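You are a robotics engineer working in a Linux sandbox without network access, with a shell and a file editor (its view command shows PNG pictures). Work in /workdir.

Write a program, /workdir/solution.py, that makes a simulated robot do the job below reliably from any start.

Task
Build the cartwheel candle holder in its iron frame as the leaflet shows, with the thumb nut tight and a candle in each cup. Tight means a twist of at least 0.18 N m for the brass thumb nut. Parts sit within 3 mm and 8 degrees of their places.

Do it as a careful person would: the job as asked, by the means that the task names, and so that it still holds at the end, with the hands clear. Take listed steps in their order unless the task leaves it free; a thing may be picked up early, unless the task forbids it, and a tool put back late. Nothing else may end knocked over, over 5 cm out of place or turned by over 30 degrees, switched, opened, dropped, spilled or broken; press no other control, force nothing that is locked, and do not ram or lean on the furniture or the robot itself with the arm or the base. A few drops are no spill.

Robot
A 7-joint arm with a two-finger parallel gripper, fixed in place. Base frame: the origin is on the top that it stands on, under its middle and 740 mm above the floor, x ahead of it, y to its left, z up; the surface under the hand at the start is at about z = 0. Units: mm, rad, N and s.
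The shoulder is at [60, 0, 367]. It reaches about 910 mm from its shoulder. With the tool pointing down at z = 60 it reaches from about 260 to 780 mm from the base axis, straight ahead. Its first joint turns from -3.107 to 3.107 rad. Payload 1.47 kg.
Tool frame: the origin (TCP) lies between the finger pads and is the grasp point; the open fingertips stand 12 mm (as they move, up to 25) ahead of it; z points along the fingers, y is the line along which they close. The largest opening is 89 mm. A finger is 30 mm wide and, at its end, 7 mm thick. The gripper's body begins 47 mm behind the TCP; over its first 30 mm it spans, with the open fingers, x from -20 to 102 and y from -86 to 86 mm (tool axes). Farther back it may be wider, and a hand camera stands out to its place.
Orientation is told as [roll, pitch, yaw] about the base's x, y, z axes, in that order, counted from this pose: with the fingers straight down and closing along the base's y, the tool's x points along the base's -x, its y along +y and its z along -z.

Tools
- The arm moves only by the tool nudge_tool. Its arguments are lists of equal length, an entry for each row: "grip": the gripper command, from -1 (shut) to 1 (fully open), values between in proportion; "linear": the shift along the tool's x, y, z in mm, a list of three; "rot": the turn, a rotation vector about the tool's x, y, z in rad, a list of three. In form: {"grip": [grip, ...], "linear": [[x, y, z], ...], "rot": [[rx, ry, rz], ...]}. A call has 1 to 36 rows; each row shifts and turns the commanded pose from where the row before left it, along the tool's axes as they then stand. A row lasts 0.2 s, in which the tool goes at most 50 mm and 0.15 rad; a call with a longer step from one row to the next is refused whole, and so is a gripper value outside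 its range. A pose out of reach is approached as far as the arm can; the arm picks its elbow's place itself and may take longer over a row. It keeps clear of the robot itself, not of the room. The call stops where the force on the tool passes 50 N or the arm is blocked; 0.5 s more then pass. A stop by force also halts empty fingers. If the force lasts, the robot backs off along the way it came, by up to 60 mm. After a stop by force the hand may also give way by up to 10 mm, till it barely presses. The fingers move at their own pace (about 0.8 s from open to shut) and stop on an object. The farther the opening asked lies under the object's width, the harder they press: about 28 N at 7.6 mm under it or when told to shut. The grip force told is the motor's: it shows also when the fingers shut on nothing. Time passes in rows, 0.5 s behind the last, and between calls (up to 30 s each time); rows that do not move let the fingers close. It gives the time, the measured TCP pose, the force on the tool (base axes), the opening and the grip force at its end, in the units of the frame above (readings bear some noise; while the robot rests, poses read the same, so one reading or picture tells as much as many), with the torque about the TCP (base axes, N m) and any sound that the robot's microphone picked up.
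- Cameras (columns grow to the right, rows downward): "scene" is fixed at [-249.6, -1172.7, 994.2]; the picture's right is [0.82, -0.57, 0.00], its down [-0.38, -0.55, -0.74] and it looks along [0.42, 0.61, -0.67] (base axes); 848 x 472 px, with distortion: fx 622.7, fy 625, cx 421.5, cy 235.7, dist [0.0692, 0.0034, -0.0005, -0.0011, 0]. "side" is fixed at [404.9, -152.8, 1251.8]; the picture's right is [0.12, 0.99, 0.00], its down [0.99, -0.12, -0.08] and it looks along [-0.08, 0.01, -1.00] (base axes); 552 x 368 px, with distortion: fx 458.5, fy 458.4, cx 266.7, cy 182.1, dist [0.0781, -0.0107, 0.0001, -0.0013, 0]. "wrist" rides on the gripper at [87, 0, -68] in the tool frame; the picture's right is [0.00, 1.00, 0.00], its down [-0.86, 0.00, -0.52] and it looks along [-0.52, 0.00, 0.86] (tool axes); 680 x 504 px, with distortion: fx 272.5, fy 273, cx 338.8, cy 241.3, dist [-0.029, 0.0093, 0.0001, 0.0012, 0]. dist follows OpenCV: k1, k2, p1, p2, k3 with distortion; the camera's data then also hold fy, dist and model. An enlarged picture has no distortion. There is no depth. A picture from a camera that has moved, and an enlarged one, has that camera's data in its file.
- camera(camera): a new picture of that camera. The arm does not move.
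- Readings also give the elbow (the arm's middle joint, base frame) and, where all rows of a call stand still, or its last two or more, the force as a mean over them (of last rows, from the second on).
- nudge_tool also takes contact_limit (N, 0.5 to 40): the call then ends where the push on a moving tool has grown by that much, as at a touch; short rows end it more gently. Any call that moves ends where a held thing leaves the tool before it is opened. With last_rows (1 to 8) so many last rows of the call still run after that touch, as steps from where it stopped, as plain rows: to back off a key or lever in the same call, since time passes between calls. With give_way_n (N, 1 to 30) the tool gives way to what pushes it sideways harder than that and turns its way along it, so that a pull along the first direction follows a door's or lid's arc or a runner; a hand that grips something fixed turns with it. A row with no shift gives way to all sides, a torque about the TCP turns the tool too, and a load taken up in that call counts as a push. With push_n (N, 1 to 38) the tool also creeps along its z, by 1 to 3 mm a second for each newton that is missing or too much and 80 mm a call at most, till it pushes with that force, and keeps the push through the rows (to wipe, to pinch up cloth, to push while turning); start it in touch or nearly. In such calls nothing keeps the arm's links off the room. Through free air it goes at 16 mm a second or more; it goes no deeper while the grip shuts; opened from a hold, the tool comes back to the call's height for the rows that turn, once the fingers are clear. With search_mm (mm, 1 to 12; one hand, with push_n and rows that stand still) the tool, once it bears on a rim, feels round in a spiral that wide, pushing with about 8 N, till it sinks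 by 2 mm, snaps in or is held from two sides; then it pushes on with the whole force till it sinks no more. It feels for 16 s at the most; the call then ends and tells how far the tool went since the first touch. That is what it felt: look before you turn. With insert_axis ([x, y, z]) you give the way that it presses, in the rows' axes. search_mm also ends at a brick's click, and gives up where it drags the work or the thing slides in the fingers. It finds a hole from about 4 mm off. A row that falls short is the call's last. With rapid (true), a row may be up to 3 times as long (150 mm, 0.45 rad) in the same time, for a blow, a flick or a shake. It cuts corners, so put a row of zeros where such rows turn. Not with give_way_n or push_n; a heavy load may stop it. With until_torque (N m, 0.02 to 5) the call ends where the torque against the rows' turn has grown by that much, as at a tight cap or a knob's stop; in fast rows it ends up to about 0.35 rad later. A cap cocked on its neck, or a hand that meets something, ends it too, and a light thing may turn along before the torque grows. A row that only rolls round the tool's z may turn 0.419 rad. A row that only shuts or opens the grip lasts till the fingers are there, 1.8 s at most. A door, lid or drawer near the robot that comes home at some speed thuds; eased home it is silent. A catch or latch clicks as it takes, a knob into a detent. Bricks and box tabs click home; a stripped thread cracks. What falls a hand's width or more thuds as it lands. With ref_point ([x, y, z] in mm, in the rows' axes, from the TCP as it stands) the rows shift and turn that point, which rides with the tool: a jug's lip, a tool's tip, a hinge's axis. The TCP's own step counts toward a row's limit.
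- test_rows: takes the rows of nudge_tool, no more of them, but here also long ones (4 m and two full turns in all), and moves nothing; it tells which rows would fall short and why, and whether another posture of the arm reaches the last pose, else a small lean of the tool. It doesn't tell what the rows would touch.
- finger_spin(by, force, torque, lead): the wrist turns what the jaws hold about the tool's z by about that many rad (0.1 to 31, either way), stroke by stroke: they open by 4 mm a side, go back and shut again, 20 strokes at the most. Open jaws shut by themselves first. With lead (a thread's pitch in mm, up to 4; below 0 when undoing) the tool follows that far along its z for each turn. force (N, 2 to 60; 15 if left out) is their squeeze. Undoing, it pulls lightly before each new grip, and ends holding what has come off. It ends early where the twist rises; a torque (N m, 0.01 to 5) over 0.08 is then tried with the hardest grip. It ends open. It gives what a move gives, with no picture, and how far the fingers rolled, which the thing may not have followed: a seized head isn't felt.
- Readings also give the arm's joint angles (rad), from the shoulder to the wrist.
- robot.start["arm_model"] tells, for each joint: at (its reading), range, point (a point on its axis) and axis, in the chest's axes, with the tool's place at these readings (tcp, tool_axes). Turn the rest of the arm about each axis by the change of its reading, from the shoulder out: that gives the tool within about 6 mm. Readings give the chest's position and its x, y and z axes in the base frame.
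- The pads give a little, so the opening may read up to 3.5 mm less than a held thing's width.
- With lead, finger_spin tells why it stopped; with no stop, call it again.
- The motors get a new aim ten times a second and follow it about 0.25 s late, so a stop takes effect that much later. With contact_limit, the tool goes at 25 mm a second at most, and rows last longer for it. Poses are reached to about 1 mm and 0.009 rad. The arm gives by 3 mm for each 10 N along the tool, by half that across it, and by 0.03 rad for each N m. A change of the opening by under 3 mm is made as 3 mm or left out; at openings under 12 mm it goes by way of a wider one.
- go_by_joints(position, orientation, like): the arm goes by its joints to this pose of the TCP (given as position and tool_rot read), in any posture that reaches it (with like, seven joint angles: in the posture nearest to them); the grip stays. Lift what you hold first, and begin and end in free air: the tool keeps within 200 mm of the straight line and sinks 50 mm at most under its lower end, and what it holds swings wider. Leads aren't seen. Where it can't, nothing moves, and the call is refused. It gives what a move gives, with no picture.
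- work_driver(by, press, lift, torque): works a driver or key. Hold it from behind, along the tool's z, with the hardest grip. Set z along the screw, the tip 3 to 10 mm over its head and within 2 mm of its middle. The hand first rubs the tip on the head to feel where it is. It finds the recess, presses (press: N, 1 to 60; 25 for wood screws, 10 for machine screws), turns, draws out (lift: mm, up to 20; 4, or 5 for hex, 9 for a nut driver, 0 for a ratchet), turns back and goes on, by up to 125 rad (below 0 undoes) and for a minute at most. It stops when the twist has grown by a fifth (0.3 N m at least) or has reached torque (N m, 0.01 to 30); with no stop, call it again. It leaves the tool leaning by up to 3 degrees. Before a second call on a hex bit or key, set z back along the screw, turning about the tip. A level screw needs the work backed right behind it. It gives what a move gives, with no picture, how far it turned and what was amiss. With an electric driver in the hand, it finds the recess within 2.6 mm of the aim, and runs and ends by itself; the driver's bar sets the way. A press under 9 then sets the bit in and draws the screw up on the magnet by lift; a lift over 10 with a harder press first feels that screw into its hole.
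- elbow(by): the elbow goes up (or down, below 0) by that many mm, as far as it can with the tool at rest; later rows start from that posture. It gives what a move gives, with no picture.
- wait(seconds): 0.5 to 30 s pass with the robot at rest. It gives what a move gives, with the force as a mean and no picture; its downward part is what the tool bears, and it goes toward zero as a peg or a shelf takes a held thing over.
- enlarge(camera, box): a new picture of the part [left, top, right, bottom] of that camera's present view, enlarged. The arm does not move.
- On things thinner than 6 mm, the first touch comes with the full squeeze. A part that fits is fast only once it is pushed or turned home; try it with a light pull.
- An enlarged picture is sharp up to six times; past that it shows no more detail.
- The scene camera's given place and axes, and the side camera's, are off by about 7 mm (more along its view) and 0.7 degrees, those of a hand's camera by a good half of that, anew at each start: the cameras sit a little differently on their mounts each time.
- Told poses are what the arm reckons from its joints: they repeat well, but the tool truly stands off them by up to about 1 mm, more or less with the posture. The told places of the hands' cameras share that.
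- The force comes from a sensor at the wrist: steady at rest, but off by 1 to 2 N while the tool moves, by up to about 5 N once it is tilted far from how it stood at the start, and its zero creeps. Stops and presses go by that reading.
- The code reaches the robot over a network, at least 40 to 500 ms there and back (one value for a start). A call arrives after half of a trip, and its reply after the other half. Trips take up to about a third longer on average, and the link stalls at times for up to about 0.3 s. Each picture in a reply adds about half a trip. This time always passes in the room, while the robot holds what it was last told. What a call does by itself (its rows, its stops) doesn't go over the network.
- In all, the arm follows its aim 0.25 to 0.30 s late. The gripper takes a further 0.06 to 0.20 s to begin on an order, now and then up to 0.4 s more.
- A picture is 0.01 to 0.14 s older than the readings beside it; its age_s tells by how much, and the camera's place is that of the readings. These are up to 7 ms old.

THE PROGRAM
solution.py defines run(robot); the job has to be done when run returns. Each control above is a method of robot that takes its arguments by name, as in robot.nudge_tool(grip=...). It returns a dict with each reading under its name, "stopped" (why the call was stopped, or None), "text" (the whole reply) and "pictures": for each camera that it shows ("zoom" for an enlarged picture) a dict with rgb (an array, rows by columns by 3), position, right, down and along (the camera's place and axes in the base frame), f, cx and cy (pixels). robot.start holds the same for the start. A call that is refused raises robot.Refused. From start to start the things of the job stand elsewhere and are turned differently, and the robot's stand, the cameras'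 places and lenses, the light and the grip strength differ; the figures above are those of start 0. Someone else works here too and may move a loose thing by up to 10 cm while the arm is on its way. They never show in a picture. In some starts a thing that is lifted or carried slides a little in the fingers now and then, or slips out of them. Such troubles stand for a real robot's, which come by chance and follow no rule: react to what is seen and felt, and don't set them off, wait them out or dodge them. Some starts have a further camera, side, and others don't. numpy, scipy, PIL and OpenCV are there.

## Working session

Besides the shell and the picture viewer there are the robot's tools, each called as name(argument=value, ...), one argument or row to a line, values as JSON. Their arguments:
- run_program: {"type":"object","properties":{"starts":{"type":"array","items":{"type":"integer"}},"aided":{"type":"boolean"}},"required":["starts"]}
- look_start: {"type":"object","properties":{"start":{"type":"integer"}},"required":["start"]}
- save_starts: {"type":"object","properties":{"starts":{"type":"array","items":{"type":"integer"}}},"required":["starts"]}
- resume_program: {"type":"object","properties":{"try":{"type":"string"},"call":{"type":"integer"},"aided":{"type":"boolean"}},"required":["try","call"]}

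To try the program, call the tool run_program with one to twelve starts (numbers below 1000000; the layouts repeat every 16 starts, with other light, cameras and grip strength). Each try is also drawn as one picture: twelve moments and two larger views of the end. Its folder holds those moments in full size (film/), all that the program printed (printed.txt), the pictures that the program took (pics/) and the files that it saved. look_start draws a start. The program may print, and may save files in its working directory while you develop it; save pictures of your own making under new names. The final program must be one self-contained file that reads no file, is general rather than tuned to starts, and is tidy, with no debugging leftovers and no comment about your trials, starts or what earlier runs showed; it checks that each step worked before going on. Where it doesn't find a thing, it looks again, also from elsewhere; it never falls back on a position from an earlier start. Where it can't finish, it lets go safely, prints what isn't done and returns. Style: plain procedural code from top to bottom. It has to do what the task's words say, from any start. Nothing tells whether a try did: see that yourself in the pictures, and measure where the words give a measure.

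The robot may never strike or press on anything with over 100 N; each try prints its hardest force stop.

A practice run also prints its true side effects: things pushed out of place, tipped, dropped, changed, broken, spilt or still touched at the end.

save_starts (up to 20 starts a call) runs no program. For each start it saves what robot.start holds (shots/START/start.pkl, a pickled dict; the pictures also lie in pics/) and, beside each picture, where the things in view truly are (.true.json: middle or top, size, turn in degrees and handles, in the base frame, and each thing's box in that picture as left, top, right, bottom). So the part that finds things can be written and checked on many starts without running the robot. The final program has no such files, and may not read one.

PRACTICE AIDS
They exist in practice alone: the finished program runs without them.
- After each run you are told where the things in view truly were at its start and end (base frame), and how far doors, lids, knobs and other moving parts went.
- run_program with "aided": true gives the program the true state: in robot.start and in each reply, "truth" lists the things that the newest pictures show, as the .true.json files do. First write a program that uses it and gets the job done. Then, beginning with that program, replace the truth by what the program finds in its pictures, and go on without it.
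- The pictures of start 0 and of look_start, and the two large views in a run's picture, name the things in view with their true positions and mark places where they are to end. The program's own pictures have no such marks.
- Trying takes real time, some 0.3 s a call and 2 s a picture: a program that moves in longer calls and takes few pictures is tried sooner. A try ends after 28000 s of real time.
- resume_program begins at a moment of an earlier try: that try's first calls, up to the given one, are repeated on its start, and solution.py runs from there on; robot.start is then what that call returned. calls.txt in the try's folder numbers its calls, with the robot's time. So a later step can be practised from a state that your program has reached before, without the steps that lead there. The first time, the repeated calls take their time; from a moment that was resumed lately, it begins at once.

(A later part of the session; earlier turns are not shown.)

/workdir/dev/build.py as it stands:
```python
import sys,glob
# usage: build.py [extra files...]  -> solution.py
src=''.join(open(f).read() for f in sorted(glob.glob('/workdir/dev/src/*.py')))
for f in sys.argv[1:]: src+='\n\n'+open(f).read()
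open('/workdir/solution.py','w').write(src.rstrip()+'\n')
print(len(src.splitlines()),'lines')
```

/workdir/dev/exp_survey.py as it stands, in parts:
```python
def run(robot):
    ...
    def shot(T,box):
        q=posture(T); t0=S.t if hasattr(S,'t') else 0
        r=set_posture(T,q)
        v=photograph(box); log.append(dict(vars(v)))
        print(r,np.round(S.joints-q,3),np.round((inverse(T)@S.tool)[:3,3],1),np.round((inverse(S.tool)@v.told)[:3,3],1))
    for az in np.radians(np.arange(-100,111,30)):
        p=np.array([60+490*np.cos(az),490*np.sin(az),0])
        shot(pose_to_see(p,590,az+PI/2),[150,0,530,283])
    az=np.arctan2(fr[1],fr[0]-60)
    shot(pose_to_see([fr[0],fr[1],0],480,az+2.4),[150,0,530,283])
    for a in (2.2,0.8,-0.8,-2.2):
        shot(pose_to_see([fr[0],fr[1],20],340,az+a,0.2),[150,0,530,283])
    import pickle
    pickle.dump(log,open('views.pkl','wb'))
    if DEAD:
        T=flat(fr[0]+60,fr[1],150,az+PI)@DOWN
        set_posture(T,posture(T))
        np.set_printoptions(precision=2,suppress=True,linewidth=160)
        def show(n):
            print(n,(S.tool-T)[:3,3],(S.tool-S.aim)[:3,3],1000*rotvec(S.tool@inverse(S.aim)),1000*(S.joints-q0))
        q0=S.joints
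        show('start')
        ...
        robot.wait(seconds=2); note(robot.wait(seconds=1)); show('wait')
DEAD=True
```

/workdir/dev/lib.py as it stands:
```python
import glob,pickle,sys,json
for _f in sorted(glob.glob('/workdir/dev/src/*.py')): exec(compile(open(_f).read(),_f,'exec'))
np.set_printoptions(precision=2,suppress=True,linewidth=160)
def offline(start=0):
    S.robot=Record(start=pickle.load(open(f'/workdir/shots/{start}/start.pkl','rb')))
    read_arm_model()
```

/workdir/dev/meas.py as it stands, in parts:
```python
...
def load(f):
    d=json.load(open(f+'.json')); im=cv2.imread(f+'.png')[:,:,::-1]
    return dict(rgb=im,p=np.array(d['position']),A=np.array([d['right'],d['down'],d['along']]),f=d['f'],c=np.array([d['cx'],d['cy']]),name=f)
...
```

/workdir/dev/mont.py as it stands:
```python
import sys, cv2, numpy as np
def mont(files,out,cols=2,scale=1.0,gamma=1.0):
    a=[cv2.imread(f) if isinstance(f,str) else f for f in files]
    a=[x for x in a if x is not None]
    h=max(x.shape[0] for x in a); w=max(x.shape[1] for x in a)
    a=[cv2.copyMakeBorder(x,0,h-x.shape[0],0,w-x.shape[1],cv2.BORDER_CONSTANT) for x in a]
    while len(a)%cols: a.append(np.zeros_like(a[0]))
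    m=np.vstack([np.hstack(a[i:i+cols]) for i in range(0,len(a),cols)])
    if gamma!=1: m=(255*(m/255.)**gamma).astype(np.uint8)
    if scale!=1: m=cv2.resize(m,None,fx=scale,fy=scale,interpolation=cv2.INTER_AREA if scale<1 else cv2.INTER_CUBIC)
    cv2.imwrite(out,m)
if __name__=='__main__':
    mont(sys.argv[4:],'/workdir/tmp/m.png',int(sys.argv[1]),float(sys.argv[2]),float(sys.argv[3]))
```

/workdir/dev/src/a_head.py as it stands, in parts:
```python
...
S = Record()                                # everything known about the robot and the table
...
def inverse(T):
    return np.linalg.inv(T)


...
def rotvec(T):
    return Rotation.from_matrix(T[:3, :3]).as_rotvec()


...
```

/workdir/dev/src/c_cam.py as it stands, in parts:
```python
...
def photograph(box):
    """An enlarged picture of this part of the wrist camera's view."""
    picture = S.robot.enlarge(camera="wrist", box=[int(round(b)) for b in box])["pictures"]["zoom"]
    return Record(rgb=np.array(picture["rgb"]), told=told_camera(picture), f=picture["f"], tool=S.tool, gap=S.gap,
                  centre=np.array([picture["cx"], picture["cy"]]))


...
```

run_program(
  starts=[13],
  aided=true,
)

```text
start 13: the program ran to its end; ended at 71 s after 66 calls; force stops 0; side effects: none; picture: runs/008_start13/film.png
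truly, at the start (base frame, mm): iron wheel frame middle [280.0, 153.0, 32.0], turned 47.0 degrees; curved rim piece middle [132.0, 292.0, 13.0], turned 135.0 degrees; brass candle cup middle [710.0, 42.0, 18.0], turned -133.0 degrees; beeswax candle middle [541.0, 67.0, 56.0], turned -45.0 degrees; curved rim piece middle [84.0, 340.0, 13.0], turned 135.0 degrees; brass candle cup middle [454.0, 46.0, 17.0], turned -84.0 degrees; beeswax candle middle [598.0, 11.0, 56.0], turned -45.0 degrees; curved rim piece middle [37.0, 400.0, 13.0], turned 134.0 degrees; brass candle cup middle [731.0, -104.0, 18.0], turned 12.0 degrees; beeswax candle middle [654.0, -46.0, 56.0], turned -45.0 degrees; slotted wheel hub middle [27.0, 555.0, 13.0], turned -78.0 degrees; wheel spoke middle [373.0, -77.0, 8.0], turned 15.0 degrees; wheel spoke middle [508.0, 185.0, 8.0], turned 139.0 degrees; wheel spoke middle [335.0, -318.0, 8.0], turned -172.0 degrees; wheel spoke middle [285.0, -144.0, 8.0], turned 146.0 degrees; wheel spoke middle [465.0, -158.0, 8.0], turned 156.0 degrees
truly, at the end (base frame, mm): iron wheel frame middle [280.0, 153.0, 32.0], turned 47.0 degrees; curved rim piece middle [132.0, 292.0, 13.0], turned 135.0 degrees; brass candle cup middle [710.0, 42.0, 18.0], turned -133.0 degrees; beeswax candle middle [541.0, 67.0, 56.0], turned -45.0 degrees; curved rim piece middle [84.0, 340.0, 13.0], turned 135.0 degrees; brass candle cup middle [454.0, 46.0, 17.0], turned -84.0 degrees; beeswax candle middle [598.0, 11.0, 56.0], turned -45.0 degrees; curved rim piece middle [37.0, 400.0, 13.0], turned 134.0 degrees; brass candle cup middle [731.0, -104.0, 18.0], turned 12.0 degrees; beeswax candle middle [654.0, -46.0, 56.0], turned -45.0 degrees; slotted wheel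 hub middle [27.0, 555.0, 13.0], turned -78.0 degrees; wheel spoke middle [373.0, -77.0, 8.0], turned 15.0 degrees; wheel spoke middle [508.0, 185.0, 8.0], turned 139.0 degrees; wheel spoke middle [335.0, -318.0, 8.0], turned -172.0 degrees; wheel spoke middle [285.0, -144.0, 8.0], turned 146.0 degrees; wheel spoke middle [465.0, -158.0, 8.0], turned 156.0 degrees
-2.  0.  0.  0.  0.  2.]
x [ 0.2 -0.1  0.2] [ 0.2 -0.1  0.2] [-1.71  2.46 -2.08] [ 0. -2.  0.  0.  0.  0.  2.]
y [0.7 0.9 0.1] [0.7 0.5 0.1] [-1.71  2.46 -2.08] [ 0.  2.  2. -3.  1.  0.  3.]
y [0.6 0.8 0. ] [0.6 0.  0. ] [-1.71  2.46 -2.08] [ 0.  2.  2. -1.  1.  0.  3.]
y [0.6 0.8 0. ] [ 0.6 -0.4  0. ] [-1.71  2.46 -2.08] [ 0.  2.  2. -1.  1.  0.  3.]
y [0.1 1.9 0. ] [0.1 0.3 0. ] [-1.71  2.46 -2.08] [ 1.  2.  5. -3.  1.  0.  7.]
y [0.1 1.8 0. ] [ 0.1 -0.2  0. ] [-1.71  2.46 -2.08] [ 1.  2.  3. -3.  1.  0.  7.]
y [0.1 1.8 0. ] [0.1 0.2 0. ] [-1.71  2.46 -2.08] [ 1.  2.  3. -3.  1.  0.  7.]
y [0.6 0.6 0.1] [ 0.6 -0.6  0.1] [-1.71  2.46 -2.08] [ 0.  2.  2. -1.  1.  0.  2.]
y [0.6 0.7 0.2] [ 0.6 -0.1  0.2] [-1.71  2.46 -2.08] [ 0.  2.  2. -1.  1.  0.  3.]
y [0.6 0.7 0.2] [0.6 0.3 0.2] [-1.71  2.46 -2.08] [ 0.  2.  2. -1.  1.  0.  3.]
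y [ 0.1 -0.5 -0.1] [ 0.1 -0.5 -0.1] [-1.71  2.46 -2.08] [-2. -2.  2.  0.  0.  0.  2.]
yaw [ 0.2 -0.4  0. ] [ 0.2 -0.4  0. ] [-1.71  2.46 -5.08] [-2. -2.  2.  0.  0.  0.  2.]
yaw [ 0.2 -0.4  0. ] [ 0.2 -0.4  0. ] [-1.73  2.45  0.92] [ 0.  0.  0.  0.  0.  0. -7.]
yaw [ 0.2 -0.4  0. ] [ 0.2 -0.4  0. ] [-1.73  2.45 -2.08] [ 0.  0.  0.  0.  0.  0. -7.]
yaw [ 0.2 -0.4  0. ] [ 0.2 -0.4  0. ] [-1.74  2.45 -5.08] [ 0.  0.  0.  0.  0.  0. -7.]
yaw [ 0.2 -0.4 -0.1] [ 0.2 -0.4 -0.1] [-2.33  3.25 -0.08] [  0.   0.   0.   0.   0.   0. -16.]
yaw [ 0.2 -0.4 -0.1] [ 0.2 -0.4 -0.1] [-2.33  3.25  2.92] [  0.   0.   0.   0.   0.   0. -16.]
yaw [ 0.2 -0.4 -0.1] [ 0.2 -0.4 -0.1] [-1.73  2.45 -2.08] [ 0.  0.  0.  0.  0. -2. -7.]
yaw [ 0.1 -0.4 -0.1] [ 0.1 -0.4 -0.1] [-1.73  2.45  0.92] [ 0.  0.  0.  0.  0. -2. -7.]
yaw [ 0.1 -0.4 -0.1] [ 0.1 -0.4 -0.1] [-1.73  2.45  3.92] [ 0.  0.  0.  0.  0. -2. -7.]
yaw [ 0.2 -0.4 -0.2] [ 0.2 -0.4 -0.2] [-2.28  3.29 -2.08] [-2.  0.  2.  0.  0. -2.  2.]
down [ 0.2 -0.2 -7.6] [ 0.2 -0.2  0.4] [-2.85  4.11 -2.08] [ -2.  28.   2.   4.   3. -32.  -2.]
down [  0.   -0.4 -15.5] [ 0.  -0.4  0.5] [-2.85  4.11 -2.08] [  0.  59.   2.   6.   8. -63.  -5.]
down [  0.5   0.  -24.3] [ 0.5  0.  -0.3] [-1.21  5.25 -2.08] [   0.   94.    3.    4.   14. -100.   -9.]
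down [  0.6   0.1 -31.9] [0.6 0.1 0.1] [-2.28  3.29 -2.08] [   0.  125.    3.    4.   19. -131.  -12.]
up [  0.1  -0.2 -16.2] [ 0.1 -0.2 -0.2] [-1.14  1.64 -2.08] [ -4.  59.   5.   7.   8. -70.  -3.]
up [-0.1 -0.6  0. ] [-0.1 -0.6  0. ] [-1.14  1.64 -2.08] [-7. -4.  7.  4.  1. -6.  2.]
wait [ 0.  -0.4 -0.1] [ 0.  -0.4 -0.1] [-1.14  1.64 -2.08] [-7. -2.  7.  4.  1. -6.  0.]
```

```bash
cd /workdir && head -28 runs/008_start13/printed.txt; head -20 runs/008_start13/calls.txt | cut -c1-150; ls runs/008_start13 runs/008_start13/pics | tr '\n' ' '; python3 dev/mont.py 3 0.8 1 runs/008_start13/pics/*zoom.png
```

```text
None [ 0.07  -0.004 -0.08   0.004  0.012 -0.003 -0.007] [-0.1 -0.2 -0.4] [ 85.7  -0.9 -66.7]
None [ 0.033  0.003 -0.039 -0.003  0.005  0.004 -0.005] [-1.2 -0.2 -0.2] [ 85.5  -1.3 -67.1]
None [-0.001  0.003  0.002 -0.005 -0.005  0.004  0.002] [-0.1 -0.5  0.6] [ 86.8  -1.2 -66.6]
None [-0.007  0.003  0.004 -0.004  0.002  0.006 -0.002] [-1.2 -0.5 -0.6] [ 86.9  -0.8 -66.4]
None [-0.031  0.001  0.037  0.001 -0.011 -0.001  0.002] [-0.2 -0.5  0.7] [ 87.3  -0.6 -67.2]
None [-0.045 -0.001  0.05   0.003 -0.007 -0.004  0.   ] [-1.4  0.   0. ] [ 87.7  -0.1 -66.5]
None [ 0.011 -0.001 -0.015  0.001  0.002  0.003 -0.003] [-0.4 -0.9 -0.2] [ 87.5   0.8 -66.6]
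None [-0.074 -0.012  0.085  0.017 -0.011 -0.011  0.005] [ 0.5 -1.5  0.5] [ 86.5   0.9 -66.8]
None [ 0.019  0.004 -0.012 -0.002 -0.006  0.     0.006] [0.2 0.9 0. ] [ 87.1   0.8 -66.6]
None [ 0.019  0.003 -0.017 -0.004 -0.012  0.001  0.012] [-0.3  0.1 -0.3] [ 87.5   0.2 -66.4]
None [-0.001  0.002  0.    -0.001  0.     0.002 -0.001] [ 0.1  0.4 -0.4] [ 87.2  -1.1 -66.7]
None [ 0.018  0.005 -0.017 -0.004 -0.016  0.002  0.014] [ 0.2 -0.1  0.2] [ 85.7  -0.5 -67. ]
None [-0.046 -0.002  0.042  0.001  0.028 -0.002 -0.026] [ 0.  -0.2 -0. ] [ 85.5   0.9 -66.9]
start [0.5 0.  0.5] [0.5 0.  0.5] [-2.28  3.28 -0.08] [0. 0. 0. 0. 0. 0. 0.]
x [ 0.3 -0.2  0.5] [-0.1 -0.2  0.5] [-1.71  2.46 -2.08] [ 0. -2.  0.  0.  0.  0.  2.]
x [1.6 0.4 0.2] [0.8 0.4 0.2] [-1.71  2.46 -2.08] [ 0.  3.  0. -5.  0.  0.  0.]
x [1.4 0.3 0.1] [0.2 0.3 0.1] [-1.71  2.46 -2.08] [ 0.  3.  0. -5.  0.  0.  0.]
x [1.4 0.3 0.1] [-0.2  0.3  0.1] [-1.71  2.46 -2.08] [ 0.  3.  0. -5.  0.  0.  0.]
x [1.4 0.3 0.1] [-0.6  0.3  0.1] [-1.71  2.46 -2.08] [ 0.  3.  0. -5.  0.  0.  0.]
x [1.4 0.3 0.1] [-0.2  0.3  0.1] [-1.71  2.46 -2.08] [ 0.  3.  0. -5.  0.  0.  0.]
x [1.4 0.3 0.1] [0.2 0.3 0.1] [-1.71  2.46 -2.08] [ 0.  3.  0. -5.  0.  0.  0.]
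x [1.4 0.3 0.1] [0.6 0.3 0.1] [-1.71  2.46 -2.08] [ 0.  3.  0. -5.  0.  0.  0.]
x [ 0.  -0.2  0. ] [-0.4 -0.2  0. ] [-2.85  4.11 -2.08] [-2. -2.  0.  0.  0.  0.  2.]
x [ 0.2 -0.1  0.2] [ 0.2 -0.1  0.2] [-1.71  2.46 -2.08] [ 0. -2.  0.  0.  0.  0.  2.]
y [0.7 0.9 0.1] [0.7 0.5 0.1] [-1.71  2.46 -2.08] [ 0.  2.  2. -3.  1.  0.  3.]
y [0.6 0.8 0. ] [0.6 0.  0. ] [-1.71  2.46 -2.08] [ 0.  2.  2. -1.  1.  0.  3.]
y [0.6 0.8 0. ] [ 0.6 -0.4  0. ] [-1.71  2.46 -2.08] [ 0.  2.  2. -1.  1.  0.  3.]
y [0.1 1.9 0. ] [0.1 0.3 0. ] [-1.71  2.46 -2.08] [ 1.  2.  5. -3.  1.  0.  7.]
1 1.2 s nudge_tool
2 6.7 s go_by_joints
3 6.8 s enlarge
4 9.2 s go_by_joints
5 9.2 s enlarge
6 10.7 s go_by_joints
7 10.7 s enlarge
8 13.0 s go_by_joints
9 13.0 s enlarge
10 14.5 s go_by_joints
11 14.5 s enlarge
12 16.8 s go_by_joints
13 16.8 s enlarge
14 18.5 s go_by_joints
15 18.5 s enlarge
16 20.1 s go_by_joints
17 20.1 s enlarge
18 23.2 s go_by_joints
19 23.2 s enlarge
20 25.5 s go_by_joints
runs/008_start13: calls.txt film film.png pics printed.txt solution.py views.pkl  runs/008_start13/pics: 000_scene.json 000_scene.png 000_side.json 000_side.png 000_wrist.json 000_wrist.png 004_zoom.json 004_zoom.png 006_zoom.json 006_zoom.png 008_zoom.json 008_zoom.png 011_zoom.json 011_zoom.png 013_zoom.json 013_zoom.png 015_zoom.json 015_zoom.png 018_zoom.json 018_zoom.png 020_zoom.json 020_zoom.png 022_zoom.json 022_zoom.png 025_zoom.json 025_zoom.png 027_zoom.json 027_zoom.png 030_zoom.json 030_zoom.png 032_zoom.json 032_zoom.png 
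```

View /workdir/tmp/m.png

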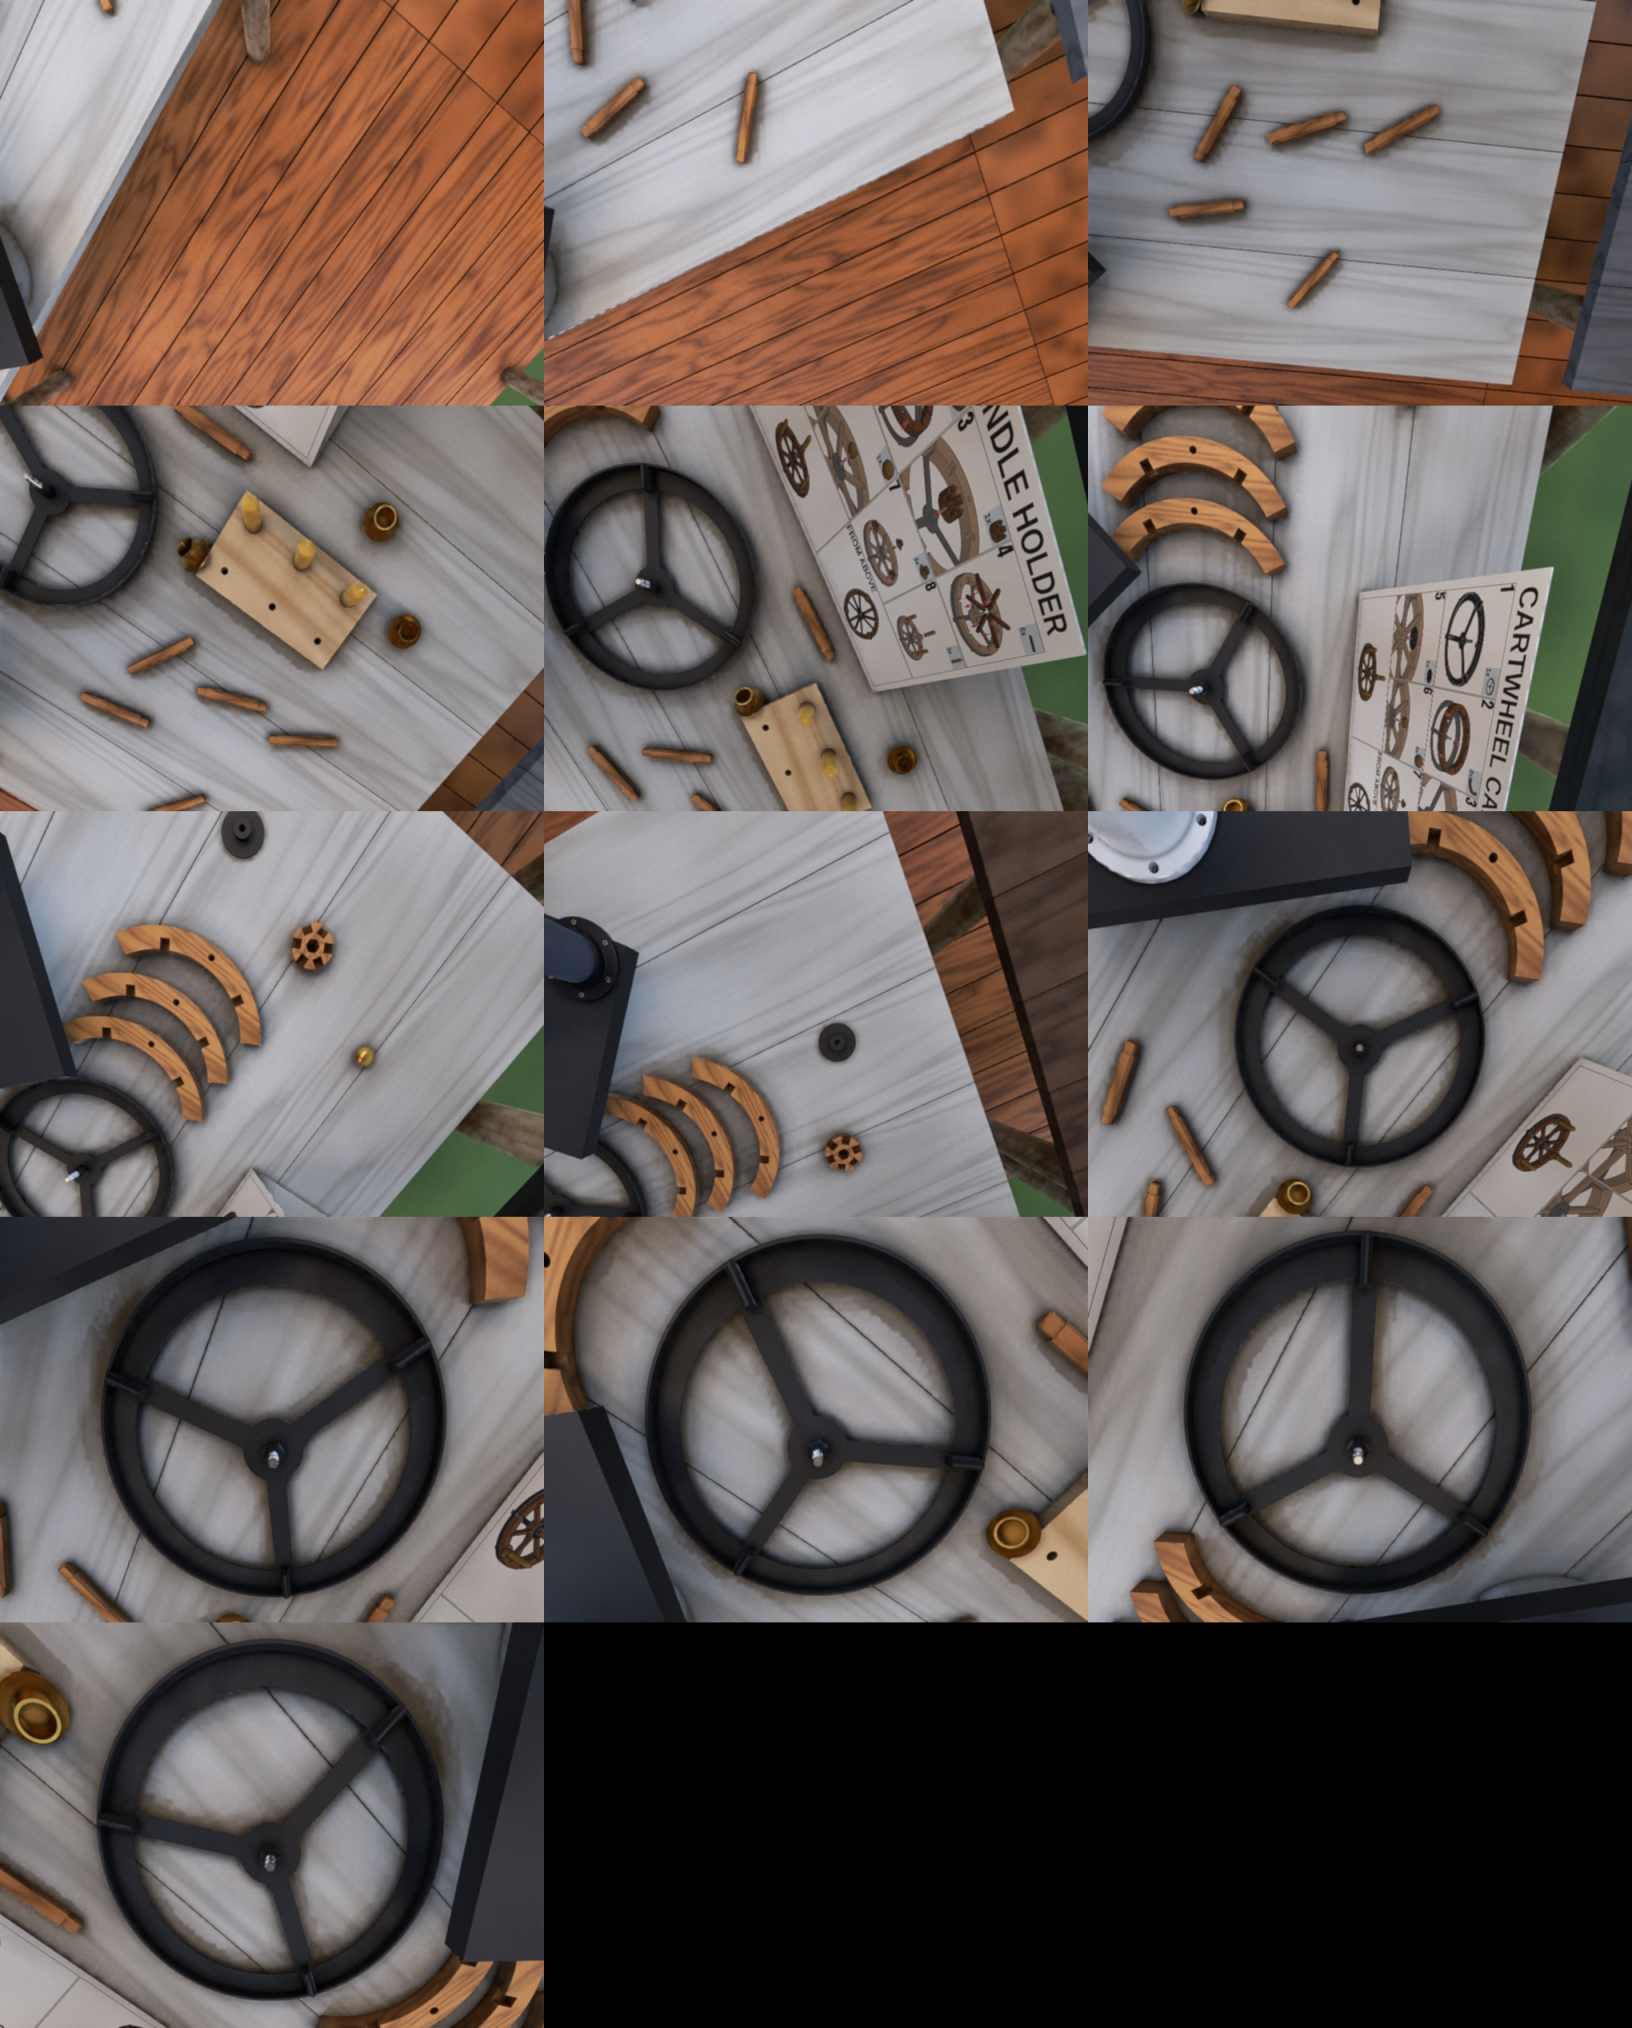

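```bash
cd /workdir && cat > tmp/t1.py <<'E'
exec(open('/workdir/dev/lib.py').read())
offline(13)
V=pickle.load(open('runs/008_start13/views.pkl','rb'))
M=np.eye(4); a=np.arcsin(.5184); M[:3,:3]=np.array([[0,1,0],[-np.cos(a),0,-np.sin(a)],[-np.sin(a),0,np.cos(a)]]).T; M[:3,3]=87,0,-68
for v in V:
    d=v['told']@inverse(v['tool']@M)
    print(v['tool'][:3,3], (v['told']-v['tool']@M)[:3,3], 1000*rotvec(d), (inverse(v['tool'])@v['told'])[:3,3],1000*rotvec(inverse(v['tool']@M)@v['told']))
E
python3 tmp/t1.py; sed -i 's/^DEAD=True/DEAD=False/; /^        print(r,np.round(S.joints/d' dev/exp_survey.py; python3 dev/build.py dev/exp_survey.py
```

```text
[ -91.2 -470.   503. ] [-0.78  1.04 -1.65] [ 0.31 -0.37 -0.68] [ 85.65  -0.89 -66.66] [ 0.3  -0.55  0.55]
[ 163.1 -482.9  502.6] [-1.62  0.82 -1.21] [ 0.62 -1.75 -1.5 ] [ 85.48  -1.32 -67.15] [ 1.86 -0.4   1.45]
[ 391.4 -365.5  502.1] [-0.81  0.9  -1.45] [ 1.17 -0.35 -1.93] [ 86.8   -1.19 -66.55] [ 1.14 -1.    1.72]
[ 529.5 -152.2  502.9] [-0.77  0.45 -1.54] [ 1.06 -0.13 -1.  ] [ 86.89  -0.83 -66.43] [ 1.07 -0.33  0.94]
[542.2 104.1 501.9] [-0.76  0.24 -0.68] [ 2.34  0.99 -0.76] [ 87.3   -0.63 -67.22] [ 2.54 -0.32  0.69]
[426.9 330.9 502.3] [-0.9   0.57 -1.31] [ 1.03  0.15 -0.15] [ 87.68  -0.14 -66.46] [0.77 0.63 0.34]
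[211.3 469.2 502.8] [-0.72  0.93 -1.25] [-0.19  0.8  -1.59] [ 87.52   0.79 -66.57] [ 0.75 -0.75  1.44]
[-44.4 481.1 502.3] [-0.15  0.95 -1.31] [-0.13  2.1  -1.13] [ 86.48   0.94 -66.78] [2.02 0.26 1.26]
[346.3 144.2 392.7] [-0.36  0.9  -1.28] [ 1.11  2.2  -1.47] [ 87.12   0.85 -66.64] [2.33 0.37 1.63]
[294.8 147.2 281.2] [-0.53  0.38 -1.61] [-0.07  0.45 -0.7 ] [ 87.52   0.19 -66.36] [ 0.41 -0.51  0.52]
[277.2 137.8 281.4] [-1.07  0.41 -1.24] [ 2.44  0.   -1.69] [ 87.16  -1.12 -66.75] [ 2.41 -1.13  1.31]
[265.1 156.7 280.8] [-1.15  0.7  -1.08] [ 0.83 -1.5  -1.24] [ 85.68  -0.47 -67.  ] [ 1.31 -1.55  0.59]
[281.3 168.5 281. ] [-0.89  1.48 -1.18] [-0.7   1.68 -2.52] [ 85.47   0.92 -66.92] [0.74 0.3  3.  ]
226 lines
```

```bash
cd /workdir && python3 - <<'E'
s=open('dev/exp_survey.py').read()
s=s.replace("v=photograph(box); log.append(dict(vars(v)))","v=photograph(box); log.append(dict(vars(v)))\n        if len(log) in (3,12): r=robot.wait(seconds=0.5); print(S.tool[:3,3],r['position'],r['tool_rot'])")
s=s.replace("    import pickle\n","    print(list(robot.enlarge(camera='wrist',box=[0,0,680,504])))\n    import pickle\n")
open('dev/exp_survey.py','w').write(s)
E
python3 dev/build.py dev/exp_survey.py
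```

```text
228 lines
```

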